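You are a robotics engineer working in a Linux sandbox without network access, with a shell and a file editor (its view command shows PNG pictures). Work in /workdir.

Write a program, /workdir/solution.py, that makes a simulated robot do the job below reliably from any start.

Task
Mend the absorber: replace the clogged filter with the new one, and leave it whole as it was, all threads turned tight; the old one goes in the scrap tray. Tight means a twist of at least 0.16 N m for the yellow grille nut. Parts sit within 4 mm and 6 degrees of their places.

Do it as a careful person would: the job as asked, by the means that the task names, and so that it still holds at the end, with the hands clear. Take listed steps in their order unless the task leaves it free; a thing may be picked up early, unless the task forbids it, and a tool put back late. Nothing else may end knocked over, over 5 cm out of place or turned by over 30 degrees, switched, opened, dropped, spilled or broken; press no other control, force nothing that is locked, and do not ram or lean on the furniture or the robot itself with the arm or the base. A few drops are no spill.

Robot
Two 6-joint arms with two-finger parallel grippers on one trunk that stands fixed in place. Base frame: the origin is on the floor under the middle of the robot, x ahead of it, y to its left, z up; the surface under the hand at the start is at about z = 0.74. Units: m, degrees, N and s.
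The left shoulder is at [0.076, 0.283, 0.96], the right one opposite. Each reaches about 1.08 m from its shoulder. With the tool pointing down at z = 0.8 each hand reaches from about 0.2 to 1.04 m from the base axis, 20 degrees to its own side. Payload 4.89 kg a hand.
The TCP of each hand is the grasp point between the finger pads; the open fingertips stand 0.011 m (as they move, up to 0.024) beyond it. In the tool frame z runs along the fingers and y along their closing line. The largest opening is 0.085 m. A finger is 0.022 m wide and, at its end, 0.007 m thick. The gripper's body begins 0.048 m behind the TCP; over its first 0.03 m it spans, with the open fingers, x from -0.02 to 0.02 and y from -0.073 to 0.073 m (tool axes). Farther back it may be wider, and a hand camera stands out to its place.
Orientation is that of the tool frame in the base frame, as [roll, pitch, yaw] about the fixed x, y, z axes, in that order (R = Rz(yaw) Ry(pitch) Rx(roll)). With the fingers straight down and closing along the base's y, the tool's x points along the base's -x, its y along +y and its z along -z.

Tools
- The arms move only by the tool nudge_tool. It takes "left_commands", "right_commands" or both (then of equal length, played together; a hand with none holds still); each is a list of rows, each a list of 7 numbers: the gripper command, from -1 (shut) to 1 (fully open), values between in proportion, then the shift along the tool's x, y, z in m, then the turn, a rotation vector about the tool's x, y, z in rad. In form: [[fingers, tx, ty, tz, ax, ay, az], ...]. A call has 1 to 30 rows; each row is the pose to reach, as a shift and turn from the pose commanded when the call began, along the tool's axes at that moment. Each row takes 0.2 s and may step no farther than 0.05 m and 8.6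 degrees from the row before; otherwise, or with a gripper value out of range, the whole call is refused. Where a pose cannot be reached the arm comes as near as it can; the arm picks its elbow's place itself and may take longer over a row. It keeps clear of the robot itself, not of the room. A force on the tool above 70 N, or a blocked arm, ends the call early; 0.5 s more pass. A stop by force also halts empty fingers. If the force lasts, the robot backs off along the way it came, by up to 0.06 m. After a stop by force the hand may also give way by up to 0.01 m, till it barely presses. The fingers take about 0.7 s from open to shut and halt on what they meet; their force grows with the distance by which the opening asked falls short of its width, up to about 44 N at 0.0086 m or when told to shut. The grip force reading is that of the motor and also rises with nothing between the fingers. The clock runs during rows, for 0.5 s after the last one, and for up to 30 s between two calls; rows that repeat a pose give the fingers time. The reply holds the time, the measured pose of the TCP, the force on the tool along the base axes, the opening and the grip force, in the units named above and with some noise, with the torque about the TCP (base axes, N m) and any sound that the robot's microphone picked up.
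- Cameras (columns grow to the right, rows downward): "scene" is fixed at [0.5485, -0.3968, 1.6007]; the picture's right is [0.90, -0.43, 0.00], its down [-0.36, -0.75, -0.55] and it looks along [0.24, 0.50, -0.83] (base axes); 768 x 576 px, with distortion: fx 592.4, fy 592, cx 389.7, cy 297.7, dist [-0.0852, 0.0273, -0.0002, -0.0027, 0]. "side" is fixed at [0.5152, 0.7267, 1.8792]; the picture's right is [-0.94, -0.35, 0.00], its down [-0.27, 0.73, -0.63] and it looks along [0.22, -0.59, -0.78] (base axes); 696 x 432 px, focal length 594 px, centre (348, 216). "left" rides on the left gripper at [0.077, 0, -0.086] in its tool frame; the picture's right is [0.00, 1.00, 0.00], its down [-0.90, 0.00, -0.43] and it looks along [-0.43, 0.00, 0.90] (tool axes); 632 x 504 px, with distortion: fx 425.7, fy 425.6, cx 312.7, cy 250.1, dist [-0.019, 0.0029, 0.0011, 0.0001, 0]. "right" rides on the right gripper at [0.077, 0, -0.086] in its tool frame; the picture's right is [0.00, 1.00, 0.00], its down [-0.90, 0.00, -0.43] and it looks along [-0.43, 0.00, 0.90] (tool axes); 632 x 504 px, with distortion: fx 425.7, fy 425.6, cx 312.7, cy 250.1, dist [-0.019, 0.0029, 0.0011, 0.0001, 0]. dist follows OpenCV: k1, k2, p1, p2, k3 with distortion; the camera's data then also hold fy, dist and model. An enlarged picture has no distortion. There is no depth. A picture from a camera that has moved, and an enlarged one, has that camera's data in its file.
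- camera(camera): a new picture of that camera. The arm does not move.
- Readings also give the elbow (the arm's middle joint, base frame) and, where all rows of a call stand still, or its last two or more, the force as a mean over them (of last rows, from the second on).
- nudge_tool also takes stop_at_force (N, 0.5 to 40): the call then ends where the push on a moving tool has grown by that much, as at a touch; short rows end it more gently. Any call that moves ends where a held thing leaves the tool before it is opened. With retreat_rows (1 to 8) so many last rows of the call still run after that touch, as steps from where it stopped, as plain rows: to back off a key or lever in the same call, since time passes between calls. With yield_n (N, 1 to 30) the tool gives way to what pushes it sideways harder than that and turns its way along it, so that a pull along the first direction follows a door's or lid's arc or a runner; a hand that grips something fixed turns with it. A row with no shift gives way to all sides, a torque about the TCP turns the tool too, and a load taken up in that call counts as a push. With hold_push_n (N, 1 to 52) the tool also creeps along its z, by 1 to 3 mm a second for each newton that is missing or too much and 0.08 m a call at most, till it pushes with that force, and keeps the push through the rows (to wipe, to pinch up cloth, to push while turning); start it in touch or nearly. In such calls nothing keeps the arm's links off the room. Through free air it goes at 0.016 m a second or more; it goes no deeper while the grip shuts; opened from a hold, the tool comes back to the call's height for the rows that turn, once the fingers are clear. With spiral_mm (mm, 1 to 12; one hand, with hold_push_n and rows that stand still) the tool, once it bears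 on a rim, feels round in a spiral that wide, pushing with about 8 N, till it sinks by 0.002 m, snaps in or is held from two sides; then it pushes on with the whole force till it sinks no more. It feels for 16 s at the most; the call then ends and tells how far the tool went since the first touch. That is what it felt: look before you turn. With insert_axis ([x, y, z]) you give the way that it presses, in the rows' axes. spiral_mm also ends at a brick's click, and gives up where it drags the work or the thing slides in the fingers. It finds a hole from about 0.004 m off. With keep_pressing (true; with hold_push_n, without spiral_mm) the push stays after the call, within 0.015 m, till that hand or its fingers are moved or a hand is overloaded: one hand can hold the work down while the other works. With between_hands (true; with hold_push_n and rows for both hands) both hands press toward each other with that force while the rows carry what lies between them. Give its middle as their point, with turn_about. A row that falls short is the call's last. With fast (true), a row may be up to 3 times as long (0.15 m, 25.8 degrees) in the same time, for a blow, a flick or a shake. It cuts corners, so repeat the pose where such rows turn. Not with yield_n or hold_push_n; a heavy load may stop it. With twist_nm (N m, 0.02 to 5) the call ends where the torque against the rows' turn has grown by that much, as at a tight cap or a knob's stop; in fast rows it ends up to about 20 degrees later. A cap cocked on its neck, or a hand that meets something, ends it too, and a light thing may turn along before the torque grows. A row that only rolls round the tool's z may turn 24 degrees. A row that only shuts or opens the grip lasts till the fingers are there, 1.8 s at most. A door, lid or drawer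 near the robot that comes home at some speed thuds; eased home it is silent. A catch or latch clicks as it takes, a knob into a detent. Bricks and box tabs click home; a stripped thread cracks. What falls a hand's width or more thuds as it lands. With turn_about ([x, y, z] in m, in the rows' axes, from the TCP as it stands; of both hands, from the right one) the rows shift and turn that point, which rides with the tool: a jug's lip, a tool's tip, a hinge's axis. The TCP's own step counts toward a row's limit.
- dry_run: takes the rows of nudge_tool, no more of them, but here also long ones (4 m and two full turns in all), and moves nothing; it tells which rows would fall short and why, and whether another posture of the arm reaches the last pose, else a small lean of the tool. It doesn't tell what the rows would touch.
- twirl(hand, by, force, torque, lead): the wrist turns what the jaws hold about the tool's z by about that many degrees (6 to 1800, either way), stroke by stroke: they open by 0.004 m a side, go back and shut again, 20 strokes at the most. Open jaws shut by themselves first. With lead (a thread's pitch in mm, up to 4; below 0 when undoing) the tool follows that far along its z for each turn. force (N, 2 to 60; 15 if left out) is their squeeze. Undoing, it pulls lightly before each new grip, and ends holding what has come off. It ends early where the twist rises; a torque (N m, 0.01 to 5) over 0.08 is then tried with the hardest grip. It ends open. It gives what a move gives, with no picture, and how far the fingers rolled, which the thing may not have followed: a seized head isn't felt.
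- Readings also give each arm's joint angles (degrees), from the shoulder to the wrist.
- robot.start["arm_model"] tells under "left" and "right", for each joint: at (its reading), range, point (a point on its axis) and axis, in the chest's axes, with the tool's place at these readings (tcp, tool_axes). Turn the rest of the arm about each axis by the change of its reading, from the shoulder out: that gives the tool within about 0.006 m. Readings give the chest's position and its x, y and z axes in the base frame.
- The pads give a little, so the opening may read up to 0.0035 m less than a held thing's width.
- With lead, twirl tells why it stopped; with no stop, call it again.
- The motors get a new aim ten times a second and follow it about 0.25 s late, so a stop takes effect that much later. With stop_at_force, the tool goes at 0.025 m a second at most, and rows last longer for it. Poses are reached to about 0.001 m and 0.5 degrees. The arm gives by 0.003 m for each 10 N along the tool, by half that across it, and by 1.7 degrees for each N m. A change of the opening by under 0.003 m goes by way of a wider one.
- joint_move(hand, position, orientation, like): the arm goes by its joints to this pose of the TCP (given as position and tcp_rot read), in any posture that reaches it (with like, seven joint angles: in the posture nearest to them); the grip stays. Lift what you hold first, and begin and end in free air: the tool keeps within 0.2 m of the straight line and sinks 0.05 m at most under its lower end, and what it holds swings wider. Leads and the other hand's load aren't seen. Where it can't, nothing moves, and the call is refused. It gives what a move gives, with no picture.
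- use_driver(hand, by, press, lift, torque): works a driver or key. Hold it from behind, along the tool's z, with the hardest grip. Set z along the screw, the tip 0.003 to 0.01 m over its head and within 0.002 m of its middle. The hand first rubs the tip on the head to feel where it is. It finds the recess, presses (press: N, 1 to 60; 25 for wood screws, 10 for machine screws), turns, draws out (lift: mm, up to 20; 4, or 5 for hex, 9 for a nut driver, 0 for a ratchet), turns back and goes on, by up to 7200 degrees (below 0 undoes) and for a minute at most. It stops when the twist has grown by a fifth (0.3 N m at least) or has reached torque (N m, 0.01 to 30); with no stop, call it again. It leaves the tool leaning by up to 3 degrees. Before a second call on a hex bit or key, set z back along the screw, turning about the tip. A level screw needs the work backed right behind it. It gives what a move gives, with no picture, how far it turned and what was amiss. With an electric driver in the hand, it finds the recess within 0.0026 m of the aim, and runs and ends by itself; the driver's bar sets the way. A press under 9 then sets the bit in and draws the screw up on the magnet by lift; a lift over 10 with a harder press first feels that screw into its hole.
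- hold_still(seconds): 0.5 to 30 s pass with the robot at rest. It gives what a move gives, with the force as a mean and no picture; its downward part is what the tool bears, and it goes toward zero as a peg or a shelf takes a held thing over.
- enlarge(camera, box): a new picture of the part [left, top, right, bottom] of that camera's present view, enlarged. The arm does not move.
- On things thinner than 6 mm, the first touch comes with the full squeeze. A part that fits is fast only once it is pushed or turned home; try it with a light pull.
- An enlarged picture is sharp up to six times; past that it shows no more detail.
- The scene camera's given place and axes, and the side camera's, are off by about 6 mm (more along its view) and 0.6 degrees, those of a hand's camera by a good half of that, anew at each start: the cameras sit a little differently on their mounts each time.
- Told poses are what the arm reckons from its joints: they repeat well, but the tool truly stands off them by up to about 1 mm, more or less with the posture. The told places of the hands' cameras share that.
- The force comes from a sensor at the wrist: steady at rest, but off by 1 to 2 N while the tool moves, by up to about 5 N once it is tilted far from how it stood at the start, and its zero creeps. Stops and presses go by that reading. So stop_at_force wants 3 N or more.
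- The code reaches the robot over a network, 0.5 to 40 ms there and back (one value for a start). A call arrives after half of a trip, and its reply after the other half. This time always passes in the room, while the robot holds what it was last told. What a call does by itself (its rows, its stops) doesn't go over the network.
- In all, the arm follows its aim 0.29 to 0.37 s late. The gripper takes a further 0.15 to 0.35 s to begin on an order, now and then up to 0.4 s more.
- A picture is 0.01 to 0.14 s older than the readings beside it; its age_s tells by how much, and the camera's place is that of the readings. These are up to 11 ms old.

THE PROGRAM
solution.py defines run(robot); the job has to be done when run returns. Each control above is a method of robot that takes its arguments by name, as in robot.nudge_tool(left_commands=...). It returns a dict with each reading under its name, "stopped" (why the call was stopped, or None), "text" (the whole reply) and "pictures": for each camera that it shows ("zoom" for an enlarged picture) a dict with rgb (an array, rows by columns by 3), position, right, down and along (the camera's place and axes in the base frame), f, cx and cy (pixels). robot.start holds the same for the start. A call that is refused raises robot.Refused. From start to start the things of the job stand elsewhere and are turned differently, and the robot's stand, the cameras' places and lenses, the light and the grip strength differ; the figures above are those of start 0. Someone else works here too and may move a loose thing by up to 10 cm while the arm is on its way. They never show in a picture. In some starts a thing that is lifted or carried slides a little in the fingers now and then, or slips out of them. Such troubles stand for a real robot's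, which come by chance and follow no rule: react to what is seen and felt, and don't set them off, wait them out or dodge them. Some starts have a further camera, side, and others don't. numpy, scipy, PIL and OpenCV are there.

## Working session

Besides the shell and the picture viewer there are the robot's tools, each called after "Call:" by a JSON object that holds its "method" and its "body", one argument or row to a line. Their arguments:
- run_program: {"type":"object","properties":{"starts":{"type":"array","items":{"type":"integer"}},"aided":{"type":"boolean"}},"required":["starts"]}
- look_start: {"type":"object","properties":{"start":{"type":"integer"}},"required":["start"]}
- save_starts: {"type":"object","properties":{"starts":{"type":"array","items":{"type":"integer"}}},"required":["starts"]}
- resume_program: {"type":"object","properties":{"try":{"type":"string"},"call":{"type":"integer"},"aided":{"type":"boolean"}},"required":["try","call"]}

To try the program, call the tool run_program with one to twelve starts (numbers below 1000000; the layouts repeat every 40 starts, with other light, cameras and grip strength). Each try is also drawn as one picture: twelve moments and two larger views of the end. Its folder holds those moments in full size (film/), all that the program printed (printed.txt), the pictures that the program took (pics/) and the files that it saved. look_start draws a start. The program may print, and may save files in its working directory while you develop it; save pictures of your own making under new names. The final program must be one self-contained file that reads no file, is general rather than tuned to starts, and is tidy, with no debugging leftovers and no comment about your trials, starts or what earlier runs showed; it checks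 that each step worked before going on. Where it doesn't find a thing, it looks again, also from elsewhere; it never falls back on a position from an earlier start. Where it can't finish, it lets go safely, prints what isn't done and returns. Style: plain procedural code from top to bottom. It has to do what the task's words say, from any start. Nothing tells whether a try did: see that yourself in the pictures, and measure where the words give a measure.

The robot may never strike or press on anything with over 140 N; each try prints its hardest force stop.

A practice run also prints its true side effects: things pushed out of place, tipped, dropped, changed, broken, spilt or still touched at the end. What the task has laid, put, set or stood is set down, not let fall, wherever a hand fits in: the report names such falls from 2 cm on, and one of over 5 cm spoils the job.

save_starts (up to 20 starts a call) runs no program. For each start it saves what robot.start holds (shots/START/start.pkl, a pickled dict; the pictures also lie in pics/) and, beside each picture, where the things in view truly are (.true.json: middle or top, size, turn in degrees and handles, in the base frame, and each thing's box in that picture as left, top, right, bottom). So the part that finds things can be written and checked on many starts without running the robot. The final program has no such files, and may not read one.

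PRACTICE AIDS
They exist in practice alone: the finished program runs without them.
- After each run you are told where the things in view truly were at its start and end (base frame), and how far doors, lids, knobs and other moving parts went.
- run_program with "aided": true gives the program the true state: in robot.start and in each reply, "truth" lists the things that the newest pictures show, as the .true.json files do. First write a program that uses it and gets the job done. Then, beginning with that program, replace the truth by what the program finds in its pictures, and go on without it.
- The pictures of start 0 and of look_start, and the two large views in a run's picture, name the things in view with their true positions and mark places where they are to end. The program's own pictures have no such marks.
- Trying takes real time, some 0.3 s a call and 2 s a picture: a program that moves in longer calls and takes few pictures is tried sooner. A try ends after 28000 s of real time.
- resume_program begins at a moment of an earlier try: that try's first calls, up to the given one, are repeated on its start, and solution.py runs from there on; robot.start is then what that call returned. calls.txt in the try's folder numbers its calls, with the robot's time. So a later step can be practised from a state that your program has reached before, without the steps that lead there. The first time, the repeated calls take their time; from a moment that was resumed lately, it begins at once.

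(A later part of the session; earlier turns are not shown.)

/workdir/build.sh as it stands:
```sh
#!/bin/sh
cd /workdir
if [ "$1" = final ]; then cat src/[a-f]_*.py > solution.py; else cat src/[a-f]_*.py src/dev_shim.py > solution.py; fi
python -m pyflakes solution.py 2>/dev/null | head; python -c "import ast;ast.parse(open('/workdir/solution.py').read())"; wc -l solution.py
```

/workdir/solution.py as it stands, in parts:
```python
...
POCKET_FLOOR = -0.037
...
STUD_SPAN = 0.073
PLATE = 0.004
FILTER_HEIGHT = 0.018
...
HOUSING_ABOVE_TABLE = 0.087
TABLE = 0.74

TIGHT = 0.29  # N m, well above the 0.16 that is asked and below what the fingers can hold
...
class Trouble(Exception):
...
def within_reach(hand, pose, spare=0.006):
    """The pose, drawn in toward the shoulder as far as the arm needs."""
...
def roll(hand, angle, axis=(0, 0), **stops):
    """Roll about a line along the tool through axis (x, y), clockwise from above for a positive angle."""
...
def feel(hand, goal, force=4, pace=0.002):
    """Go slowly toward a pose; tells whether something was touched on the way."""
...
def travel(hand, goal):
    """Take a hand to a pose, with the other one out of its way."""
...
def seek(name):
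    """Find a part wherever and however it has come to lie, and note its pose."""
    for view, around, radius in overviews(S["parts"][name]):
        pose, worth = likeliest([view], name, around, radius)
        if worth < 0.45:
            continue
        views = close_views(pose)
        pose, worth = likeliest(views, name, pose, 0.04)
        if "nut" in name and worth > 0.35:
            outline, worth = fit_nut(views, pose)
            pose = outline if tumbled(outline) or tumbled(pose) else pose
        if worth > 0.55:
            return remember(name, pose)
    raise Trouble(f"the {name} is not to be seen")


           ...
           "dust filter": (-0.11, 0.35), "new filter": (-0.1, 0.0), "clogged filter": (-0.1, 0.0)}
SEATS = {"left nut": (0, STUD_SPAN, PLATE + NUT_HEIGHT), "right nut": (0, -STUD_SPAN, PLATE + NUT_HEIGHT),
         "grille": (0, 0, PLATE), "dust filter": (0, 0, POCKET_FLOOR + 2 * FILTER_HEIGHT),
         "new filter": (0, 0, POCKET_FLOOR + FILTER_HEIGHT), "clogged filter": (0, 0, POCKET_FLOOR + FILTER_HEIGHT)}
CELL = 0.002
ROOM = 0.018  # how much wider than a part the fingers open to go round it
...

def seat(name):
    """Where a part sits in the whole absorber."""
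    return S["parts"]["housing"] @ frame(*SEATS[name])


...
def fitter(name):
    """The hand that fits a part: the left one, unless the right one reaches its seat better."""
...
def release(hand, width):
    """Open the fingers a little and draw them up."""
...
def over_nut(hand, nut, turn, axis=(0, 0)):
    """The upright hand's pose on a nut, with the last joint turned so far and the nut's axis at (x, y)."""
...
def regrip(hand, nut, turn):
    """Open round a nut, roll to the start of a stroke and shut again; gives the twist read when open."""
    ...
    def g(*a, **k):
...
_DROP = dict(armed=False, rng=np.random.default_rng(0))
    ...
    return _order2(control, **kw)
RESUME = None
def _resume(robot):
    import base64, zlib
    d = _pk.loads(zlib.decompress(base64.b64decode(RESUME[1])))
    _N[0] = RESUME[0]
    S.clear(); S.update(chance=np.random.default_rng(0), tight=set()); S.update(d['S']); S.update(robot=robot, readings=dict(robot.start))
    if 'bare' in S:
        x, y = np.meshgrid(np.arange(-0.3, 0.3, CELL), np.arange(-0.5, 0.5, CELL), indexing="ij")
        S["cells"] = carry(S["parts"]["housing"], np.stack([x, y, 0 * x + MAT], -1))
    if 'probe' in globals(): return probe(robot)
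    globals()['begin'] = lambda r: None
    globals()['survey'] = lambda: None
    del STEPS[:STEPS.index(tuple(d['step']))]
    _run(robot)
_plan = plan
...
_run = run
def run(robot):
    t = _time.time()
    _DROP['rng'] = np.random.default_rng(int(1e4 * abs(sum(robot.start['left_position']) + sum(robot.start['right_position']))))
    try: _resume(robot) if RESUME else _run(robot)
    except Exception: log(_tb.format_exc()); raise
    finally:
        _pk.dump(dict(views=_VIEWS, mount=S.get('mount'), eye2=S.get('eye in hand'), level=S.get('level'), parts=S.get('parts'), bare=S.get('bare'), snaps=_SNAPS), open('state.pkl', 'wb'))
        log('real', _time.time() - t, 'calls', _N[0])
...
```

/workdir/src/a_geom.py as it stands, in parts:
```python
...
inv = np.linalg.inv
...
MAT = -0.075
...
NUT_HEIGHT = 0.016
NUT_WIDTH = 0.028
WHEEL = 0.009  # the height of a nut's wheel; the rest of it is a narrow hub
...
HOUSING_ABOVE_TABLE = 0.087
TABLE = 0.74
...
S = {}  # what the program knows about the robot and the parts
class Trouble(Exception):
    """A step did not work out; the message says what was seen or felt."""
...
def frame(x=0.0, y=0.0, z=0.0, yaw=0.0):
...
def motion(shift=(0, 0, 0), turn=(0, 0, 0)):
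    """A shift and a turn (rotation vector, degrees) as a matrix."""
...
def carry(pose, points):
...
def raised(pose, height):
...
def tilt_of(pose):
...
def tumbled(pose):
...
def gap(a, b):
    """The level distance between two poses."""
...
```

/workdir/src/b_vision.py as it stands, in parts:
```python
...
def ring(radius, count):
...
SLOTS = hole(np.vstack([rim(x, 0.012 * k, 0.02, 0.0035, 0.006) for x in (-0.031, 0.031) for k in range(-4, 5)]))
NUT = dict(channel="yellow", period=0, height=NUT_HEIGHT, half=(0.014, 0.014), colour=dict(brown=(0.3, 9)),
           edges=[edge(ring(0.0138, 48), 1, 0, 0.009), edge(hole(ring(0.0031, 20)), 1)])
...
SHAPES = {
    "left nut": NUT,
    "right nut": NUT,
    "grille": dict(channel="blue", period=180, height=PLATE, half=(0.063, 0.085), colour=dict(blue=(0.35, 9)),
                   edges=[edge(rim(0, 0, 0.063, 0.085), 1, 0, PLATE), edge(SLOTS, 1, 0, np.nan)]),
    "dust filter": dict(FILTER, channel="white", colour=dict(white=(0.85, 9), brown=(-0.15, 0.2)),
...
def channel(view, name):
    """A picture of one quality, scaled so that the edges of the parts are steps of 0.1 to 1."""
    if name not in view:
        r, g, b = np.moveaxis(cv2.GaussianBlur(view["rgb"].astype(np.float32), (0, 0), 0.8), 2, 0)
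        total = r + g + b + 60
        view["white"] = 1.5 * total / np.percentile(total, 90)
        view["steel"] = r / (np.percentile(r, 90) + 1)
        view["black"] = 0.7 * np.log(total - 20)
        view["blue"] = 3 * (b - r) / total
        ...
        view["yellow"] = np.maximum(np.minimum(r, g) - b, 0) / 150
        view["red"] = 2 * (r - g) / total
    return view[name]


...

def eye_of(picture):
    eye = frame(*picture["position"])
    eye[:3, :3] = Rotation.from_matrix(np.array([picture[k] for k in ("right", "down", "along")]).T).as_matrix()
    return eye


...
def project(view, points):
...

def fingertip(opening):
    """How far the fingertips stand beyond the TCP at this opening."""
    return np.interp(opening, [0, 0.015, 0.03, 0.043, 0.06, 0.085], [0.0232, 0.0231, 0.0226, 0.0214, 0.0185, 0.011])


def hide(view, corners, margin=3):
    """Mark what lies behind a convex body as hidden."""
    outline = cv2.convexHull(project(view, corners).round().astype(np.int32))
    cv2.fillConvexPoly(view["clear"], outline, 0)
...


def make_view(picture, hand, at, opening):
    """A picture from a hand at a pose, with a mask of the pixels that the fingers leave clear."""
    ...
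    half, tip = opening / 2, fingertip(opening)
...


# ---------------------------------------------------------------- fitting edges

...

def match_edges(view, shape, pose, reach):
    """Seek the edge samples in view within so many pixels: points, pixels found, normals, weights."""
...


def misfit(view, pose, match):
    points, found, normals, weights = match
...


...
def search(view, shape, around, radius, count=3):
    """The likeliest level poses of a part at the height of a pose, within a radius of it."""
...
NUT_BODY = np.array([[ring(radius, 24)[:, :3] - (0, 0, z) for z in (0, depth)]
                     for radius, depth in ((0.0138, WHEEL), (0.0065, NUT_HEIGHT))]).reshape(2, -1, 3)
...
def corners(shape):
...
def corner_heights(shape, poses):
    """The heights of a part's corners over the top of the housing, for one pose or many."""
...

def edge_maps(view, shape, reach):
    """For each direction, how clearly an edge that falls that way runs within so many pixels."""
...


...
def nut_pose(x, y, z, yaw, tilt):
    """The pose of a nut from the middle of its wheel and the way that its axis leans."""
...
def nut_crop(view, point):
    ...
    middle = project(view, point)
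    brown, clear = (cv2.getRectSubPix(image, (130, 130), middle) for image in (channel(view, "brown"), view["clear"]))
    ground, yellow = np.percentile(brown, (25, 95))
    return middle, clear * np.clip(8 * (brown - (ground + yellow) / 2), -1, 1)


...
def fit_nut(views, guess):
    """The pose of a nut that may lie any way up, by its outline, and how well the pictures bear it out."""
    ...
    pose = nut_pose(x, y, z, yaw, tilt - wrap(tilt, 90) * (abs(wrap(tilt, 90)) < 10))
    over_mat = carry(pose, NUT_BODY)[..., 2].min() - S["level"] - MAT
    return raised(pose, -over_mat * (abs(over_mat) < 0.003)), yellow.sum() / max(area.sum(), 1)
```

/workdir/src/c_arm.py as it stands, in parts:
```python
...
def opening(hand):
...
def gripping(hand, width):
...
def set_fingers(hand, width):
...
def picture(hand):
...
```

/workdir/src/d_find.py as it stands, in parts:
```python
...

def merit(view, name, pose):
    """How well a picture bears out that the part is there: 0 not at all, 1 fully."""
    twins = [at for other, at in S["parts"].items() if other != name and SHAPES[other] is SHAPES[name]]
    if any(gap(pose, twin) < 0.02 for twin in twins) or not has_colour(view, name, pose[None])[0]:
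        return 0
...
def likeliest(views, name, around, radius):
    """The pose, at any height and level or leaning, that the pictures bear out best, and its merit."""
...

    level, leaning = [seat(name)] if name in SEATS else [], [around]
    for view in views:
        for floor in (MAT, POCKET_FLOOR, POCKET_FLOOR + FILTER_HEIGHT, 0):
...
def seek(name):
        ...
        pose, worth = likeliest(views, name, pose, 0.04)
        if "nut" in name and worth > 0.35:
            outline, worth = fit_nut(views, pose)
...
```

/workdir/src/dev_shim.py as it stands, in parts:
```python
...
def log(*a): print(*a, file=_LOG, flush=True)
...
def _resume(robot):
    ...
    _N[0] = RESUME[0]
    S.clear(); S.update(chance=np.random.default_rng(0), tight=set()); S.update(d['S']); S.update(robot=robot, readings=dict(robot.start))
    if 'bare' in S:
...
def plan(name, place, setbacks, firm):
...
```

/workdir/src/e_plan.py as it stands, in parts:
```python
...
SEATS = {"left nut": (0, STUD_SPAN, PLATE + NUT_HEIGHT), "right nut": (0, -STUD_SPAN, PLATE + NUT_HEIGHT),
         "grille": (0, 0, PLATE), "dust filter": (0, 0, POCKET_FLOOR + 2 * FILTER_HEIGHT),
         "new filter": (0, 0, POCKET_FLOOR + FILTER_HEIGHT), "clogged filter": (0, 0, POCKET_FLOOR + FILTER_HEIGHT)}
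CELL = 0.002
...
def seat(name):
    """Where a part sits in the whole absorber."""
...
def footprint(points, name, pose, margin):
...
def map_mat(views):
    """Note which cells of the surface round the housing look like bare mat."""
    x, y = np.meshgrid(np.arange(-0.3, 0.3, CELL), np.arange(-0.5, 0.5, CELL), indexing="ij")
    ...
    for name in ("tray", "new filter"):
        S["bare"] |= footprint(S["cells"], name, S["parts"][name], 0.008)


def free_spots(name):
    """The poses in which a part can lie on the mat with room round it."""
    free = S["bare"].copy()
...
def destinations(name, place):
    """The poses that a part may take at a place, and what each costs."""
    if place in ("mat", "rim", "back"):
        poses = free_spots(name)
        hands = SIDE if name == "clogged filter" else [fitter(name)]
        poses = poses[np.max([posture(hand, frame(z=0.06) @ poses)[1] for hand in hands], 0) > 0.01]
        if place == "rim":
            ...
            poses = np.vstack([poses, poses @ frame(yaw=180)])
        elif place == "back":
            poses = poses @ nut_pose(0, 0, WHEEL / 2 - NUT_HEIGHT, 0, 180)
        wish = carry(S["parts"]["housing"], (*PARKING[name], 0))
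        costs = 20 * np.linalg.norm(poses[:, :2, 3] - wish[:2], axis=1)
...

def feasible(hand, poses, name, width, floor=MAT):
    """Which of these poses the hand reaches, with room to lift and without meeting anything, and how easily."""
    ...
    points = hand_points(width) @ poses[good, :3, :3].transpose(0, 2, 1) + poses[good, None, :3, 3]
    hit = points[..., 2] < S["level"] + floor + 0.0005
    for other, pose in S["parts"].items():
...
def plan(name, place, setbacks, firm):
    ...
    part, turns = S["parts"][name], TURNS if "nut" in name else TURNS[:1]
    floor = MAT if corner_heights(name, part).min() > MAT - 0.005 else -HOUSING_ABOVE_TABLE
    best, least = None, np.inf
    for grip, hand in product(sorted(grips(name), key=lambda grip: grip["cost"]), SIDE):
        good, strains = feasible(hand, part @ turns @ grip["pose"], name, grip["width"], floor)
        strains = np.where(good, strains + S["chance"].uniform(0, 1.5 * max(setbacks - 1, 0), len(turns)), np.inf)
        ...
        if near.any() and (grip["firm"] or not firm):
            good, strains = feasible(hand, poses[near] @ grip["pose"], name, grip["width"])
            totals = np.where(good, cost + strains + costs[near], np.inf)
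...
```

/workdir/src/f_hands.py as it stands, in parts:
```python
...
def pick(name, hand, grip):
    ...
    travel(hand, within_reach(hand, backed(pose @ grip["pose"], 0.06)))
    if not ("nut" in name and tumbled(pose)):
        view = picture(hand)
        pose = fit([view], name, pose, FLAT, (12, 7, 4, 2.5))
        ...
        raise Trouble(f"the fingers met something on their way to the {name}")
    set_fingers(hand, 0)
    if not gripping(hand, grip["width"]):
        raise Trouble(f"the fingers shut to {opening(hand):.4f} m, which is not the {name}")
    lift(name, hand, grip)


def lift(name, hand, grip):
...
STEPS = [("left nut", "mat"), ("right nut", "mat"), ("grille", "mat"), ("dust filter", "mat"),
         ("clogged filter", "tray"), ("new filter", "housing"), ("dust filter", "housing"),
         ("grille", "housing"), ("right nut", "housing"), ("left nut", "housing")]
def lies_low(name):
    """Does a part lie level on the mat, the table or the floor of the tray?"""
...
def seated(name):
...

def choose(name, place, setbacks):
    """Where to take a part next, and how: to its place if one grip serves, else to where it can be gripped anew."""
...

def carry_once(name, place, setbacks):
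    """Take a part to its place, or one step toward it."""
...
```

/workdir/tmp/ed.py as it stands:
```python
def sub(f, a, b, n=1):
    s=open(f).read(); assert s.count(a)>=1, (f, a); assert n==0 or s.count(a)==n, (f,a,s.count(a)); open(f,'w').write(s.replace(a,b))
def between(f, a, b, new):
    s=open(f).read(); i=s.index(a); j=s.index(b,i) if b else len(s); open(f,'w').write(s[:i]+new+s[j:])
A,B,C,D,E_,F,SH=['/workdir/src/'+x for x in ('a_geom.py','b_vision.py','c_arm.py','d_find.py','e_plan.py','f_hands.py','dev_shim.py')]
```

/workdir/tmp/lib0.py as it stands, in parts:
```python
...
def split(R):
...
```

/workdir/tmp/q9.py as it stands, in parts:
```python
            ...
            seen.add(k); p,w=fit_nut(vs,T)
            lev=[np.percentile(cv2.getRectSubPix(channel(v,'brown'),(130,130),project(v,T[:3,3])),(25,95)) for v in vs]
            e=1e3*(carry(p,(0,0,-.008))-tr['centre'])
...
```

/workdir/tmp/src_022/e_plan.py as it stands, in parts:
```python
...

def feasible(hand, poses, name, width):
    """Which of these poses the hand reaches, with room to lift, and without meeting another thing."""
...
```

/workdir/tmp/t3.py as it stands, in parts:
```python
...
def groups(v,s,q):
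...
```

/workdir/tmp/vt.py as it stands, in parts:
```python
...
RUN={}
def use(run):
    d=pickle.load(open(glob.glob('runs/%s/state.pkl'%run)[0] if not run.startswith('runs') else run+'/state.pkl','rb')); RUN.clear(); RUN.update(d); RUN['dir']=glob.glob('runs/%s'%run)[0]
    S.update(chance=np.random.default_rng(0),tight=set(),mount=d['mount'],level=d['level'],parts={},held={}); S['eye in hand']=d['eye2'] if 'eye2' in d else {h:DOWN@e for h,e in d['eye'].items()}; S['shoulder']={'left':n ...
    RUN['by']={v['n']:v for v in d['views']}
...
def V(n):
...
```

```bash
cd /workdir && python - <<'EOF'
exec(open('tmp/ed.py').read())
sub(B,'''        view["red"] = 2 * (r - g) / total
''','''        view["red"] = 2 * (r - g) / total
        view["gold"] = view["brown"] - 1.5 * np.abs(view["red"])
''')
sub(B,'colour=dict(brown=(0.3, 9))','colour=dict(gold=(0.22, 9))')
sub(B,'''    brown, clear = (cv2.getRectSubPix(image, (130, 130), middle) for image in (channel(view, "brown"), view["clear"]))
    ground, yellow = np.percentile(brown, (25, 95))
    return middle, clear * np.clip(8 * (brown - (ground + yellow) / 2), -1, 1)''','''    gold, clear = (cv2.getRectSubPix(image, (130, 130), middle) for image in (channel(view, "gold"), view["clear"]))
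    divide = max(np.percentile(np.maximum(gold * clear, -0.15), (25, 95)).mean(), 0.18)
    return middle, clear * np.clip(8 * (gold - divide), -1, 1)''')
sub(B,'''    over_mat = carry(pose, NUT_BODY)[..., 2].min() - S["level"] - MAT
    return raised(pose, -over_mat * (abs(over_mat) < 0.003)), yellow.sum() / max(area.sum(), 1)''','''    lift = carry(pose, NUT_BODY)[..., 2].min() - ground(pose[:3, 3])
    return raised(pose, -lift * (abs(lift) < 0.004)), yellow.sum() / max(area.sum(), 1)''')
sub(B,'''def edge_maps(''','''def ground(points):
    """The height of the surface under points: the mat's, or beyond its edge the table's."""
    local = carry(inv(S["parts"]["housing"]), points)[..., :2]
    on_mat = ((S["mat"][0] < local) & (local < S["mat"][1])).all(-1)
    return S["level"] + np.where(on_mat, MAT, -HOUSING_ABOVE_TABLE)


def edge_maps(''')
sub(D,'''    twins = [at for other, at in S["parts"].items() if other != name and SHAPES[other] is SHAPES[name]]
    if any(gap(pose, twin) < 0.02 for twin in twins) or''','''    if any(gap(pose, twin) < 0.02 for twin in twins(name)) or''')
sub(D,'''def merit(view''','''def twins(name):
    """The poses of the other parts that look just like this one."""
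    return [pose for other, pose in S["parts"].items() if other != name and SHAPES[other] is SHAPES[name]]


def merit(view''')
sub(D,'''    level, leaning = [seat(name)] if name in SEATS else [], [around]
''','''    for view, twin in product(views, twins(name)):
        hide(view, carry(twin, corners(name)))
    level, leaning = [seat(name)] if name in SEATS else [], [around]
''')
sub(D,'if "nut" in name and worth > 0.35:','if "nut" in name and worth > 0.4:')
# planning
sub(E_,'''        S["bare"] |= footprint(S["cells"], name, S["parts"][name], 0.008)
''','''        S["bare"] |= footprint(S["cells"], name, S["parts"][name], 0.008)
    _, patches, sizes, _ = cv2.connectedComponentsWithStats(S["bare"].astype(np.uint8))
    mat = np.stack([x, y], -1)[patches == 1 + sizes[1:, cv2.CC_STAT_AREA].argmax()]
    S["mat"] = mat.min(0) - CELL, mat.max(0) + CELL
''')
sub(E_,'"""Note which cells of the surface round the housing look like bare mat."""','"""Note which cells of the surface round the housing look like bare mat, and how far the mat goes."""')
sub(E_,'("mat", "rim", "back")','("mat", "rim", "aside")')
sub(E_,'''        elif place == "back":
            poses = poses @ nut_pose(0, 0, WHEEL / 2 - NUT_HEIGHT, 0, 180)
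''','')
sub(E_,'''    """The poses that a part may take at a place, and what each costs."""''','''    """The poses that a part may take at a place, and what each costs.

    Besides the housing, the tray and the mat, a tumbled nut has two places on the mat: "rim", where
    one more quarter turn rights it, and "aside", where it is set down just as it lay.
    """''')
sub(E_,'def feasible(hand, poses, name, width, floor=MAT):','def feasible(hand, poses, name, width):')
sub(E_,'hit = points[..., 2] < S["level"] + floor + 0.0005','hit = points[..., 2] < ground(points) + 0.0005')
sub(E_,'''    floor = MAT if corner_heights(name, part).min() > MAT - 0.005 else -HOUSING_ABOVE_TABLE
''','''    if place == "aside":  # gripped like an upright nut that stands there
        middle, bottom = carry(part, (0, 0, -WHEEL / 2)), S["level"] + corner_heights(name, part).min()
        turns = inv(part) @ frame(*middle[:2], bottom + NUT_HEIGHT) @ turns
''')
sub(E_,', name, grip["width"], floor)',', name, grip["width"])')
# hands
sub(F,'''    if not ("nut" in name and tumbled(pose)):
''','''    tumbled_nut = "nut" in name and tumbled(pose)
    if not tumbled_nut:
''')
sub(F,'''    set_fingers(hand, 0)
    if not gripping(hand, grip["width"]):
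        raise Trouble(f"the fingers shut to {opening(hand):.4f} m, which is not the {name}")
''','''    set_fingers(hand, 0)
    if tumbled_nut:
        grip = dict(grip, width=np.clip(opening(hand), WHEEL, NUT_WIDTH))
    if not gripping(hand, grip["width"]):
        raise Trouble(f"the fingers shut to {opening(hand):.4f} m, which is not the {name}")
''')
between(F,'def choose(','def carry_once','''def in_the_open(name):
    """Does a part lie on the mat, away from its edge and from the other parts?"""
    pose = S["parts"][name]
    around = pose[:3, 3] + ring(0.03, 12)[:, :3]
    near = any(footprint(around, other, at, 0).any() for other, at in S["parts"].items() if other != name)
    return not near and np.abs(S["level"] + corner_heights(name, pose).min() - ground(around)).max() < 0.002


def choose(name, place, setbacks):
    """Where to take a part next, and how: to its place if one grip serves, else to where it can be gripped anew."""
    if "nut" in name and tumbled(S["parts"][name]):
        stops = ["mat", "rim", "aside"] if in_the_open(name) else ["aside", "mat", "rim"]
        options = [(stop, False) for stop in stops]
    else:
        options = [(place, place == "housing")] if lies_low(name) or seated(name) else []
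        options += [("mat", False), (place, "nut" in name)]
    for stop, firm in options:
        way = plan(name, stop, setbacks, firm)
        if way is not None:
            return stop, *way
    raise Trouble(f"neither hand can grip the {name} where it lies")


''')
sub('/workdir/tmp/vt.py',"S.update(chance=","S.update(mat=(np.array([-0.177,-0.43]),np.array([0.158,0.43])),chance=")
sub(SH,"S.update(chance=np.random.default_rng(0), tight=set())","S.update(chance=np.random.default_rng(0), tight=set(), mat=(np.array([-0.177,-0.43]),np.array([0.158,0.43])))")
EOF
./build.sh; sed -i "s/channel(v,'brown')/channel(v,'gold')/" tmp/q9.py; (python tmp/q9.py '023_start[45]*' '022_start[1-2]*' > tmp/o1.txt 2>&1 &  python tmp/q9.py '023_start[67]*' '022_start[3-9]*' > tmp/o2.txt 2>&1; wait); cat tmp/o1.txt tmp/o2.txt | grep -E 'BAD|FAKE|Error' | grep -v -E 'FAKE.* w2 0\.[0-3]' ; cat tmp/o1.txt tmp/o2.txt | grep -c REAL;  cat tmp/o1.txt tmp/o2.txt | grep REAL | sed 's/.* w \([0-9]\)/\1/' | sort | head -5
```

```text
1593 solution.py
start47 103 REAL BAD t 39 got 17 [-1.5  0.5  1.4] w1 0.96 w2 0.91 w 0.85 [-0.12  0.85 -0.11  0.87]
start47 343 FAKE  t 180 got 22 [ 0.8  -0.11  0.81] w1 0.56 w2 0.43 w 0.00 [-0.18  0.15 -0.76  0.12]
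start51 381 REAL BAD t 163 got 32 [ 1.1  1.2 -1.1] w1 1.00 w2 0.96 w 0.77 [-0.47  0.45 -0.18  0.43]
start51 393 REAL BAD t 162 got 34 [ 1.8  0.1 -1. ] w1 1.00 w2 0.95 w 0.86 [-0.21  0.46 -0.18  0.43]
start60 292 FAKE  t 0 got 157 [0.85 0.31 0.75] w1 0.51 w2 0.44 w 0.00 [-0.21  0.08 -0.22  0.1 ]
start60 418 FAKE  t 0 got 64 [0.94 0.12 0.92] w1 0.49 w2 0.40 w 0.00 [-0.01  0.13 -0.25  0.12]
start76 92 REAL BAD t 0 got 0 [-0.9 -0.6  2.8] w1 1.00 w2 1.00 w 0.90 [-0.69  0.49 -0.61  0.54]
start76 160 REAL BAD t 162 got 30 [ 1.2 -0.5 -1. ] w1 1.00 w2 0.97 w 0.71 [-0.1   0.48 -0.09  0.43]
start76 172 REAL BAD t 161 got 32 [ 1.  -1.8 -1. ] w1 1.00 w2 0.97 w 0.76 [-0.1   0.49 -0.09  0.42]
start76 184 REAL BAD t 161 got 31 [ 0.7 -0.8 -1. ] w1 1.00 w2 0.97 w 0.79 [-0.1   0.47 -0.09  0.43]
start76 196 REAL BAD t 160 got 33 [ 0.9 -0.9 -0.9] w1 1.00 w2 0.97 w 0.80 [-0.1   0.51 -0.09  0.44]
start76 343 FAKE  t 90 got 120 [ 0.82 -0.08  0.77] w1 0.60 w2 0.57 w 0.24 [-0.43  0.15 -0.12  0.14]
start78 107 FAKE  t 0 got 41 [1.15 0.02 0.8 ] w1 0.60 w2 0.50 w 0.25 [-0.    0.51 -0.1   0.04]
start78 394 FAKE  t 90 got 159 [ 0.72 -0.3   0.77] w1 0.62 w2 0.47 w 0.00 [-0.5   0.14 -0.65  0.15]
start78 505 REAL BAD t 39 got 19 [-0.9  0.4  0.5] w1 0.94 w2 0.93 w 0.83 [-0.01  0.72 -0.01  0.81]
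102
0.71 [-0.1   0.48 -0.09  0.43]
0.76 [-0.1   0.49 -0.09  0.42]
0.77 [-0.47  0.45 -0.18  0.43]
0.79 [-0.1   0.47 -0.09  0.43]
0.80 [-0.1   0.51 -0.09  0.44]
```

```bash
cd /workdir && python - <<'EOF'
exec(open('tmp/ed.py').read())
sub(B,'''    gold, clear = (cv2.getRectSubPix(image, (130, 130), middle) for image in (channel(view, "gold"), view["clear"]))
    divide = max(np.percentile(np.maximum(gold * clear, -0.15), (25, 95)).mean(), 0.18)
    return middle, clear * np.clip(8 * (gold - divide), -1, 1)''','''    brown, clear = (cv2.getRectSubPix(image, (130, 130), middle) for image in (channel(view, "brown"), view["clear"]))
    divide = np.percentile(np.maximum(brown * clear, -0.15), (25, 95)).mean()
    return middle, clear * np.clip(8 * (brown - divide), -1, 1)''')
EOF
cat > tmp/q11.py <<'EOF'
exec(open('tmp/vt.py').read())
import re
def pose_of(l):
    m=re.search(r'\[(\S+) (\S+) (\S+)\] yaw (\S+) lean (\S+) (\S+)',l); a=[float(x) for x in m.groups()]
    T=frame(*a[:3]); T[:3,:3]=(motion(turn=(a[4],a[5],0))@frame(yaw=a[3]))[:3,:3]; return T
for d in sorted(sum([glob.glob('runs/'+a) for a in sys.argv[1:]],[])):
    use(d[5:]); L=open(d+'/log.txt').read().split('\n'); pics=[]; seen=set(); w1=0
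    for l in L:
        if ' picture ' in l and l.startswith('   '): pics.append(int(l.split()[0]))
        m=re.match(r'  likeliest (\w+ nut) 2',l)
        if m:
            name=m.group(1); T=pose_of(l); w2=float(re.search(r'worth (\S+)',l).group(1)); vs=[V(n) for n in pics[-3:]]; S['parts']=dict(vs[0]['info']['parts'])
            tr=min([t for t in vs[2]['info']['truth'] if 'nut' in t['name']] or [dict(centre=[0,0,0],tilt=0)],key=lambda t:np.linalg.norm(np.array(t['centre'])-T[:3,3]))
            real=np.linalg.norm(np.array(tr['centre'])-T[:3,3])<0.02
            k=(tuple(tr['centre']),tr['tilt'],real, tuple(np.round(T[:2,3],2)) if not real else 0)
            if k in seen or (real and tr['tilt'] in (0,1,180)) or (not real and pics[-1]>420): continue
            seen.add(k); p1,w1=likeliest(vs[:1],name,S['parts'][name],0.2)
            nuts=[t for t in vs[0]['info']['truth'] if 'nut' in t['name']]; e1=min([np.linalg.norm(np.array(t['centre'])-p1[:3,3]) for t in nuts]+[9])
            s='%s %d %s t %d | w1 %.2f e %.0f'%(d[9:],pics[-2],'REAL' if real else 'FAKE',tr['tilt'],w1,1e3*e1)
            if real:
                p2,w2=likeliest(vs[1:],name,T,0.04); p,w=fit_nut(vs[1:],p2); e=1e3*(carry(p,(0,0,-.008))-tr['centre'])
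                s+=' | w2 %.2f got %.0f %s w %.2f open %s'%(w2,tilt_of(p),np.round(e,1),w,(S['parts'].update({name:p}),in_the_open(name))[1])
            print(s,flush=True)
EOF
(OMP_NUM_THREADS=1 timeout 570 python tmp/q11.py '023_start[45]*' > tmp/o1.txt 2>&1 &  OMP_NUM_THREADS=1 timeout 570 python tmp/q11.py '023_start[67]*' > tmp/o2.txt 2>&1; wait); cat tmp/o1.txt tmp/o2.txt
```

```text
start41 128 REAL t 90 | w1 0.60 e 20 | w2 0.81 got 90 [-0.6  0.5 -0.1] w 0.93 open True
start43 126 REAL t 90 | w1 0.63 e 55 | w2 0.62 got 90 [-0.5 -0.4  0.5] w 0.91 open True
start43 212 REAL t 90 | w1 0.60 e 7 | w2 0.65 got 90 [-0.2 -0.4  0.5] w 0.92 open True
start43 373 REAL t 39 | w1 0.91 e 5 | w2 0.93 got 40 [0.6 0.1 1. ] w 0.91 open True
start46 345 REAL t 39 | w1 1.00 e 7 | w2 1.00 got 37 [ 0.4 -0.4  0.1] w 0.94 open False
start47 103 REAL t 39 | w1 0.97 e 9 | w2 0.91 got 41 [0.2 0.6 2.1] w 0.92 open False
start47 186 REAL t 90 | w1 0.60 e 58 | w2 0.59 got 90 [0.8 0.7 1.6] w 0.92 open True
start47 343 FAKE t 180 | w1 0.00 e 193
start47 373 REAL t 90 | w1 0.59 e 53 | w2 0.60 got 90 [-0.   0.5  1.6] w 0.91 open True
start47 468 REAL t 90 | w1 0.65 e 10 | w2 0.71 got 90 [ 0.2 -0.2  1.6] w 0.94 open False
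start51 128 REAL t 90 | w1 0.75 e 10 | w2 0.76 got 90 [ 0.1 -0.1  0.5] w 0.94 open True
start51 381 REAL t 163 | w1 1.00 e 4 | w2 0.96 got 38 [ 1.4  0.5 -1. ] w 0.81 open False
start51 393 REAL t 162 | w1 1.00 e 4 | w2 0.96 got 36 [ 2.  0. -1.] w 0.89 open False
start51 443 REAL t 90 | w1 0.68 e 50 | w2 0.77 got 90 [-0.5 -0.2  0.5] w 0.92 open True
start57 474 REAL t 90 | w1 0.66 e 55 | w2 0.68 got 90 [-0.  -0.4  1.4] w 0.92 open True
start60 276 FAKE t 0 | w1 0.00 e 195
start60 282 FAKE t 0 | w1 0.00 e 195
start60 292 FAKE t 0 | w1 0.00 e 195
start60 311 FAKE t 0 | w1 0.00 e 200
start60 318 FAKE t 0 | w1 0.00 e 194
start60 325 FAKE t 0 | w1 0.00 e 194
start60 331 FAKE t 0 | w1 0.00 e 194
start60 341 FAKE t 0 | w1 0.00 e 194
start60 347 FAKE t 0 | w1 0.00 e 194
start60 374 FAKE t 0 | w1 0.00 e 200
start60 394 FAKE t 0 | w1 0.00 e 194
start60 404 FAKE t 0 | w1 0.00 e 194
start60 418 FAKE t 0 | w1 0.00 e 194
start65 111 REAL t 90 | w1 0.57 e 8 | w2 0.71 got 90 [ 0.5 -0.1  0.8] w 0.93 open True
start69 164 REAL t 43 | w1 1.00 e 10 | w2 0.99 got 40 [ 0.  -0.   1.4] w 0.93 open False
start72 196 REAL t 90 | w1 0.56 e 54 | w2 0.63 got 90 [ 0.4 -0.3  1.3] w 0.93 open True
start72 377 REAL t 8 | w1 0.93 e 9 | w2 1.00 got 32 [2.  0.  2.7] w 0.98 open False
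start76 160 REAL t 162 | w1 1.00 e 3 | w2 0.96 got 38 [ 1.8 -0.6 -0.9] w 0.76 open False
start76 172 REAL t 161 | w1 1.00 e 1 | w2 0.97 got 39 [ 1.4 -1.4 -0.9] w 0.81 open False
start76 184 REAL t 161 | w1 1.00 e 1 | w2 0.97 got 37 [ 1.2 -1.  -0.9] w 0.83 open False
start76 196 REAL t 160 | w1 1.00 e 2 | w2 0.96 got 39 [ 1.3 -0.9 -0.9] w 0.84 open False
start76 343 FAKE t 90 | w1 0.63 e 9
start76 357 REAL t 90 | w1 0.84 e 12 | w2 0.74 got 90 [-0.8 -1.   0.6] w 0.93 open True
start78 101 FAKE t 0 | w1 0.00 e 149
start78 107 FAKE t 0 | w1 0.00 e 146
start78 115 FAKE t 0 | w1 0.86 e 9
start78 394 FAKE t 90 | w1 0.62 e 17
start78 407 REAL t 90 | w1 0.63 e 16 | w2 0.66 got 90 [-0.9  0.2  0.6] w 0.91 open True
start78 505 REAL t 39 | w1 0.96 e 10 | w2 0.93 got 39 [0.8 0.  1.1] w 0.96 open False
```

```bash
cd /workdir && python - <<'EOF'
exec(open('tmp/ed.py').read())
sub(D,'likeliest(views, name, pose, 0.04)','likeliest(views, name, pose, 0.06)')
seats='''SEATS = {"left nut": (0, STUD_SPAN, PLATE + NUT_HEIGHT), "right nut": (0, -STUD_SPAN, PLATE + NUT_HEIGHT),
         "grille": (0, 0, PLATE), "dust filter": (0, 0, POCKET_FLOOR + 2 * FILTER_HEIGHT),
         "new filter": (0, 0, POCKET_FLOOR + FILTER_HEIGHT), "clogged filter": (0, 0, POCKET_FLOOR + FILTER_HEIGHT)}
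'''
seat='''def seat(name):
    """Where a part sits in the whole absorber."""
    return S["parts"]["housing"] @ frame(*SEATS[name])
'''
sub(E_,seats,''); sub(E_,seat+'\n\n','')
sub(A,'TABLE = 0.74\n','TABLE = 0.74\n'+seats)
open(A,'a').write('\n\n'+seat)
s=open(SH).read()
s=s.replace('''    try: _resume(robot) if RESUME else _run(robot)
''','''    try:
        _resume(robot) if RESUME else _run(robot)
        if PROBE: _probe()
''')
s=s.replace('RESUME = None\n','''RESUME = None
PROBE = False
def _probe():
    _DROP['armed'] = False
    for name in sorted(S['tight'], reverse=True):
        hand = fitter(name); start = over_nut(hand, S['parts'][name], 0); S['fingers'][hand] = NUT_WIDTH + ROOM
        travel(hand, within_reach(hand, raised(start, 0.022), 0.0005)); feel(hand, start, 5, 0.003)
        zero = regrip(hand, S['parts'][name], 0); tw = []; sign = 1 if 'left' in name else -1
        for _ in range(14):
            roll(hand, sign * 2); tw.append(round(S['readings'][hand + '_torque'][2] - zero, 2))
            if sign > 0 and tw[-1] > 0.26: break
        log('PROBE', name, tw); print('probe', name, tw)
        release(hand, NUT_WIDTH)
''')
open(SH,'w').write(s)
EOF
./build.sh final; awk 'length>120{print FILENAME":"FNR": "$0}' src/[a-f]_*.py; python - <<'EOF'
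import ast,re
src=open('/workdir/solution.py').read(); t=ast.parse(src)
names=[n.name for n in t.body if isinstance(n,(ast.FunctionDef,ast.ClassDef))]+[x.id for n in t.body if isinstance(n,ast.Assign) for x in ast.walk(n.targets[0]) if isinstance(x,ast.Name)]
used=[n.id for n in ast.walk(t) if isinstance(n,ast.Name) and isinstance(n.ctx,ast.Load)]
print('unused',[n for n in names if n not in used]); print('dups',{n for n in names if names.count(n)>1})
# use before definition and shadowing
pos={}
for n in t.body:
    if isinstance(n,(ast.FunctionDef,ast.ClassDef)): pos[n.name]=n.lineno
    elif isinstance(n,ast.Assign):
        for x in ast.walk(n.targets[0]):
            if isinstance(x,ast.Name): pos[x.id]=n.lineno
for f in t.body:
    if isinstance(f,ast.FunctionDef):
        loc={x.id for x in ast.walk(f) if isinstance(x,ast.Name) and isinstance(x.ctx,ast.Store)}|{a.arg for g in ast.walk(f) if isinstance(g,(ast.FunctionDef,ast.Lambda)) for a in g.args.args}
        ld={x.id for x in ast.walk(f) if isinstance(x,ast.Name) and isinstance(x.ctx,ast.Load)}
        early=[x for x in ld-loc if pos.get(x,0)>f.lineno]; sh=[x for x in loc if x in pos]; un=[x for x in loc-ld if x!='_']
        if early or sh or un: print(f.name,'early',early,'shadows',sh,'unused',un)
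EOF
```

```text
1466 solution.py
src/e_plan.py:108:                              cost=cost + 50 * abs(offset) + 0.1 * abs(lean), firm=abs(offset) < 0.02 and abs(lean) < 20))
src/f_hands.py:382:     S.update(robot=robot, readings=dict(start), mount={}, parts={}, held={}, tight=set(), level=TABLE + HOUSING_ABOVE_TABLE)
src/f_hands.py:401:         print("Not done: " + ", ".join(f"{name} to the {place}" for name, place in STEPS if not done.get((name, place))))
unused ['run']
dups set()
eye_of early [] shadows ['picture'] unused []
fingertip early [] shadows ['opening'] unused []
hide early [] shadows ['corners'] unused []
make_view early [] shadows ['opening', 'corners', 'picture'] unused []
match_edges early [] shadows ['line', 'merit'] unused []
fit_nut early [] shadows ['lift'] unused []
destinations early ['wheel_grip', 'feasible', 'fitter'] shadows [] unused []
pick early ['lift'] shadows [] unused []
```

```bash
cd /workdir && python - <<'EOF'
exec(open('tmp/ed.py').read())
import re
def cut(f,name):
    s=open(f).read(); i=s.index('def %s('%name); m=re.search(r'\n\n\n',s[i:]); j=i+m.end(); open(f,'w').write(s[:i]+s[j:]); return s[i:j]
def before(f,name,text):
    s=open(f).read(); i=s.index('def %s('%name); open(f,'w').write(s[:i]+text+s[i:])
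before(E_,'plan',cut(E_,'destinations'))
before(F,'pick',cut(F,'lift'))
sub(E_,'''                             cost=cost + 50 * abs(offset) + 0.1 * abs(lean), firm=abs(offset) < 0.02 and abs(lean) < 20))''','''                             cost=cost + 50 * abs(offset) + 0.1 * abs(lean),
                             firm=abs(offset) < 0.02 and abs(lean) < 20))''')
sub(F,'''    S.update(robot=robot, readings=dict(start), mount={}, parts={}, held={}, tight=set(), level=TABLE + HOUSING_ABOVE_TABLE)
''','''    S.update(robot=robot, readings=dict(start), mount={}, parts={}, held={}, tight=set())
    S["level"] = TABLE + HOUSING_ABOVE_TABLE  # the top of the housing, until it has been felt
''')
sub(F,'''        print("Not done: " + ", ".join(f"{name} to the {place}" for name, place in STEPS if not done.get((name, place))))''',
'''        print("Not done: " + ", ".join(" to the ".join(step) for step in STEPS if not done.get(step)) + ".")''')
sub(B,'''def eye_of(picture):
    eye = frame(*picture["position"])
    eye[:3, :3] = Rotation.from_matrix(np.array([picture[k] for k in ("right", "down", "along")]).T).as_matrix()''','''def eye_of(shot):
    eye = frame(*shot["position"])
    eye[:3, :3] = Rotation.from_matrix(np.array([shot[k] for k in ("right", "down", "along")]).T).as_matrix()''')
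sub(B,'''def fingertip(opening):''','def fingertip(width):'); sub(B,'np.interp(opening, ','np.interp(width, ')
sub(B,'def hide(view, corners, margin=3):','def hide(view, body, margin=3):'); sub(B,'project(view, corners).round()','project(view, body).round()')
between(B,'def make_view(','# ---------------------------------------------------------------- fitting edges','''def make_view(shot, hand, at, width):
    """A picture from a hand at a pose, with a mask of the pixels that the fingers, so wide open, leave clear."""
    view = dict(shot, hand=hand, at=at, eye=at @ S["eye in hand"][hand])
    view["clear"] = np.pad(np.ones(np.array(shot["rgb"].shape[:2]) - 6, np.float32), 3)
    half, tip = width / 2, fingertip(width)
    links = [(0.011, [(half, tip), (half + 0.008, tip), (half, tip - 0.04), (half + 0.008, tip - 0.04)]),
             (0.012, [(half + 0.004, tip - 0.007), (half + 0.014, tip - 0.007),
                      (half + 0.002, tip - 0.06), (half + 0.018, tip - 0.06)]),
             (0.016, [(half + 0.002, tip - 0.036), (half + 0.032, tip - 0.036),
                      (0.002 + half / 3, -0.065), (0.07, -0.05)])]
    for side, (breadth, outline) in product((-1, 1), links):
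        body = [(x, side * y, -z) for x in (-breadth, breadth) for y, z in outline]
        hide(view, carry(at, body), 3 if hand in S["mount"] else 16)
    return view


''')
s=open(B).read(); i=s.index('def match_edges'); j=s.index('def misfit'); b=s[i:j]
b=re.sub(r'\bline\b','across',b); b=re.sub(r'\bmerit\b','score',b); open(B,'w').write(s[:i]+b+s[j:])
sub(B,'''    lift = carry(pose, NUT_BODY)[..., 2].min() - ground(pose[:3, 3])
    return raised(pose, -lift * (abs(lift) < 0.004)), yellow''','''    afloat = carry(pose, NUT_BODY)[..., 2].min() - ground(pose[:3, 3])
    return raised(pose, -afloat * (abs(afloat) < 0.004)), yellow''')
EOF
./build.sh final; awk 'length>120{print FILENAME":"FNR": "$0}' src/[a-f]_*.py; (timeout 500 python tmp/t6.py 0 T > tmp/o2.txt 2>&1; grep -c . tmp/o2.txt; grep -E 'NONE|Error|asi' tmp/o2.txt | cut -c1-330)
cat > tmp/t7.py <<'EOF'
exec(open('tmp/vt.py').read())
# tumbled nuts in awkward places
ns=use('023_start47'); i=RUN['by'][ns[-1]]; S['bare']=RUN['bare']; H=i['parts']['housing']
x,y=np.meshgrid(np.arange(-0.3,0.3,CELL),np.arange(-0.5,0.5,CELL),indexing='ij'); S['cells']=carry(H,np.stack([x,y,0*x+MAT],-1)); rng=np.random.default_rng(int(sys.argv[1]))
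for rel,fl in [((-0.10,0.046),MAT),((-0.083,0.0),MAT),((-0.09,0.03),MAT),((0,0.104),MAT),((0.02,-0.104),MAT),((-0.19,0.02),-0.087),((-0.205,0.02),-0.087),((-0.17,0.02),MAT),((-0.03,0.02),PLATE),((0.03,-0.02),PLATE),((-0.08,-0.17),MAT),((0.085,0.0),MAT)]:
    for tl in (0,39,90,180):
        S['parts']=dict(i['parts']); name='left nut'; q=nut_pose(*carry(H,(*rel,0)),rng.uniform(0,360),tl); S['parts'][name]=raised(q,fl-corner_heights(name,q).min()); out=[]
        for k in range(5):
            try: pl,hand,grip,pose=choose(name,'housing',0)
            except Trouble: out.append('NONE'); break
            out.append('%s %s t%d/%d c%.1f'%(pl[:3],hand[0],tilt_of(S['parts'][name]@grip['pose']),tilt_of(pose@grip['pose']),grip['cost'])); S['parts'][name]=pose
            if pl=='housing': break
        print(rel,tl,'|'.join(out),flush=True)
EOF
python tmp/t7.py 0
```

```text
1468 solution.py
26
0 [0.82, 0.12] [ 0.09 -0.2 ] 0 left >mat l t0/0 c0.0 (-0.13 0.04)|right>mat l t0/0 c0.0 (-0.13 -0.04)|TUMBLE 180 at 0.06 -0.36|right>asi r t0/0 c0.0 (-0.13 -0.04)|right>rim l t54/35 c5.5 (-0.13 -0.10)|right>mat r t54/34 c1.7 (-0.13 -0.04)|right>hou l t0/0 c0.0|TUMBLE 40 at -0.11 0.32|left >mat l t39/0 c1.0 (-0.13 0.04)|left >hou
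9 [0.82, 0.12] [ 0.07 -0.18] 5 TUMBLE 90 at 0.12 -0.38|right>asi r t0/0 c0.0 (-0.13 -0.05)|right>mat l t54/34 c1.7 (-0.13 -0.04)|TUMBLE 180 at 0.12 -0.31|left >rim r t54/35 c5.5 (-0.13 0.10)|left >mat l t54/34 c1.7 (-0.13 0.04) 4.9s
18 [0.82, 0.22] [ 0.09 -0.2 ] 0 TUMBLE 180 at -0.10 0.32|right>rim l t54/35 c5.5 (-0.13 -0.10)|right>mat l t54/34 c1.7 (-0.13 -0.04)|TUMBLE 180 at 0.10 -0.33|left >asi r t0/0 c0.0 (-0.13 0.03)|left >rim l t50/40 c5.6 (-0.13 0.10)|left >mat l t54/34 c1.7 (-0.13 0.04) 5.9s
39 [0.82, 0.12] [ 0.11 -0.28] -84 TUMBLE 40 at 0.08 0.23|right>mat l t39/0 c1.0 (-0.13 -0.04)|TUMBLE 180 at 0.06 -0.34|left >asi r t0/0 c0.0 (-0.13 0.04)|left >rim l t54/35 c5.5 (-0.13 0.10)|left >mat l t54/34 c1.7 (-0.13 0.04) 6.6s
(-0.1, 0.046) 0 hou l t0/0 c0.0
(-0.1, 0.046) 39 asi l t0/0 c0.0|mat l t28/9 c1.2|hou l t0/0 c0.0
(-0.1, 0.046) 90 asi l t0/0 c0.0|rim l t0/0 c2.8|mat l t54/34 c1.7|hou l t0/0 c0.0
(-0.1, 0.046) 180 asi l t0/0 c0.0|rim l t54/35 c5.5|mat l t54/34 c1.7|hou l t0/0 c0.0
(-0.083, 0.0) 0 mat l t9/9 c3.2|hou l t0/0 c0.0
(-0.083, 0.0) 39 asi l t0/0 c3.0|mat l t3/34 c1.7|hou l t0/0 c0.0
(-0.083, 0.0) 90 asi l t0/0 c3.0|mat l t44/45 c1.9|hou l t0/0 c0.0
(-0.083, 0.0) 180 asi l t0/0 c3.0|rim l t50/40 c5.6|mat l t54/34 c1.7|hou l t0/0 c0.0
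(-0.09, 0.03) 0 mat l t4/4 c3.1|hou l t0/0 c0.0
(-0.09, 0.03) 39 asi l t4/4 c0.1|mat l t13/24 c1.5|hou l t0/0 c0.0
(-0.09, 0.03) 90 asi l t4/4 c0.1|rim l t4/4 c2.9|mat l t54/34 c1.7|hou l t0/0 c0.0
(-0.09, 0.03) 180 asi l t4/4 c0.1|rim l t54/35 c5.5|mat l t54/34 c1.7|hou l t0/0 c0.0
(0, 0.104) 0 mat l t9/9 c3.2|hou l t0/0 c0.0
(0, 0.104) 39 asi l t9/10 c1.2|mat l t29/9 c1.2|hou l t0/0 c0.0
(0, 0.104) 90 asi l t9/9 c1.2|rim l t0/0 c2.8|mat l t54/34 c1.7|hou l t0/0 c0.0
(0, 0.104) 180 asi l t9/9 c1.2|rim l t54/35 c5.5|mat l t54/34 c1.7|hou l t0/0 c0.0
(0.02, -0.104) 0 mat r t15/15 c3.3|hou l t0/0 c0.0
(0.02, -0.104) 39 asi r t10/9 c1.2|mat l t38/0 c1.0|hou l t0/0 c0.0
(0.02, -0.104) 90 asi r t9/9 c1.2|rim l t0/0 c2.8|mat l t54/34 c1.7|hou l t0/0 c0.0
(0.02, -0.104) 180 asi r t9/9 c1.2|rim l t54/35 c5.5|mat l t54/34 c1.7|hou l t0/0 c0.0
(-0.19, 0.02) 0 mat l t24/24 c1.5|hou l t0/0 c0.0
(-0.19, 0.02) 39 asi l t0/0 c0.0|mat l t0/39 c1.8|hou l t0/0 c0.0
(-0.19, 0.02) 90 asi l t0/0 c0.0|mat l t54/34 c1.7|hou l t0/0 c0.0
(-0.19, 0.02) 180 asi l t0/0 c0.0|rim l t50/40 c5.6|mat l t54/34 c1.7|hou l t0/0 c0.0
(-0.205, 0.02) 0 hou l t0/0 c0.0
(-0.205, 0.02) 39 mat l t39/0 c1.0|hou l t0/0 c0.0
(-0.205, 0.02) 90 asi l t0/0 c0.0|rim l t0/0 c2.8|mat l t54/34 c1.7|hou l t0/0 c0.0
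(-0.205, 0.02) 180 asi l t0/0 c0.0|rim l t50/40 c5.6|mat l t54/34 c1.7|hou l t0/0 c0.0
(-0.17, 0.02) 0 hou l t0/0 c0.0
(-0.17, 0.02) 39 asi l t0/0 c0.0|mat l t39/0 c1.0|hou l t0/0 c0.0
(-0.17, 0.02) 90 asi l t0/0 c0.0|mat l t54/34 c1.7|hou l t0/0 c0.0
(-0.17, 0.02) 180 asi l t0/0 c0.0|rim l t50/40 c5.6|mat l t54/34 c1.7|hou l t0/0 c0.0
(-0.03, 0.02) 0 mat l t0/0 c0.0|hou l t0/0 c0.0
(-0.03, 0.02) 39 asi l t0/0 c0.0|mat l t39/0 c3.0|hou l t0/0 c0.0
(-0.03, 0.02) 90 asi l t0/0 c0.0|mat l t39/50 c2.0|hou l t0/0 c0.0
(-0.03, 0.02) 180 asi l t0/0 c0.0|rim l t50/40 c5.6|mat l t54/34 c1.7|hou l t0/0 c0.0
(0.03, -0.02) 0 mat l t0/0 c0.0|hou l t0/0 c0.0
(0.03, -0.02) 39 asi l t0/0 c0.0|mat l t1/39 c1.8|hou l t0/0 c0.0
(0.03, -0.02) 90 asi l t0/0 c0.0|rim l t0/0 c2.8|mat l t54/34 c1.7|hou l t0/0 c0.0
(0.03, -0.02) 180 asi l t0/0 c0.0|rim l t54/35 c5.5|mat l t54/34 c1.7|hou l t0/0 c0.0
(-0.08, -0.17) 0 hou l t0/0 c0.0
(-0.08, -0.17) 39 asi l t0/0 c0.0|mat l t39/0 c1.0|hou l t0/0 c0.0
(-0.08, -0.17) 90 asi l t0/0 c0.0|rim l t15/15 c2.1|mat l t54/34 c1.7|hou l t0/0 c0.0
(-0.08, -0.17) 180 asi l t0/0 c0.0|rim l t54/35 c5.5|mat l t54/34 c1.7|hou l t0/0 c0.0
(0.085, 0.0) 0 NONE
(0.085, 0.0) 39 NONE
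(0.085, 0.0) 90 NONE
(0.085, 0.0) 180 NONE
```

```bash
cd /workdir && ./build.sh && echo 'PROBE = True
DROPS = {"left nut":0.95,"right nut":0.95,"grille":0.1,"dust filter":0.15,"new filter":0.15,"clogged filter":0.15}' >> solution.py && cp -r src tmp/src_024
```

```text
1609 solution.py
```

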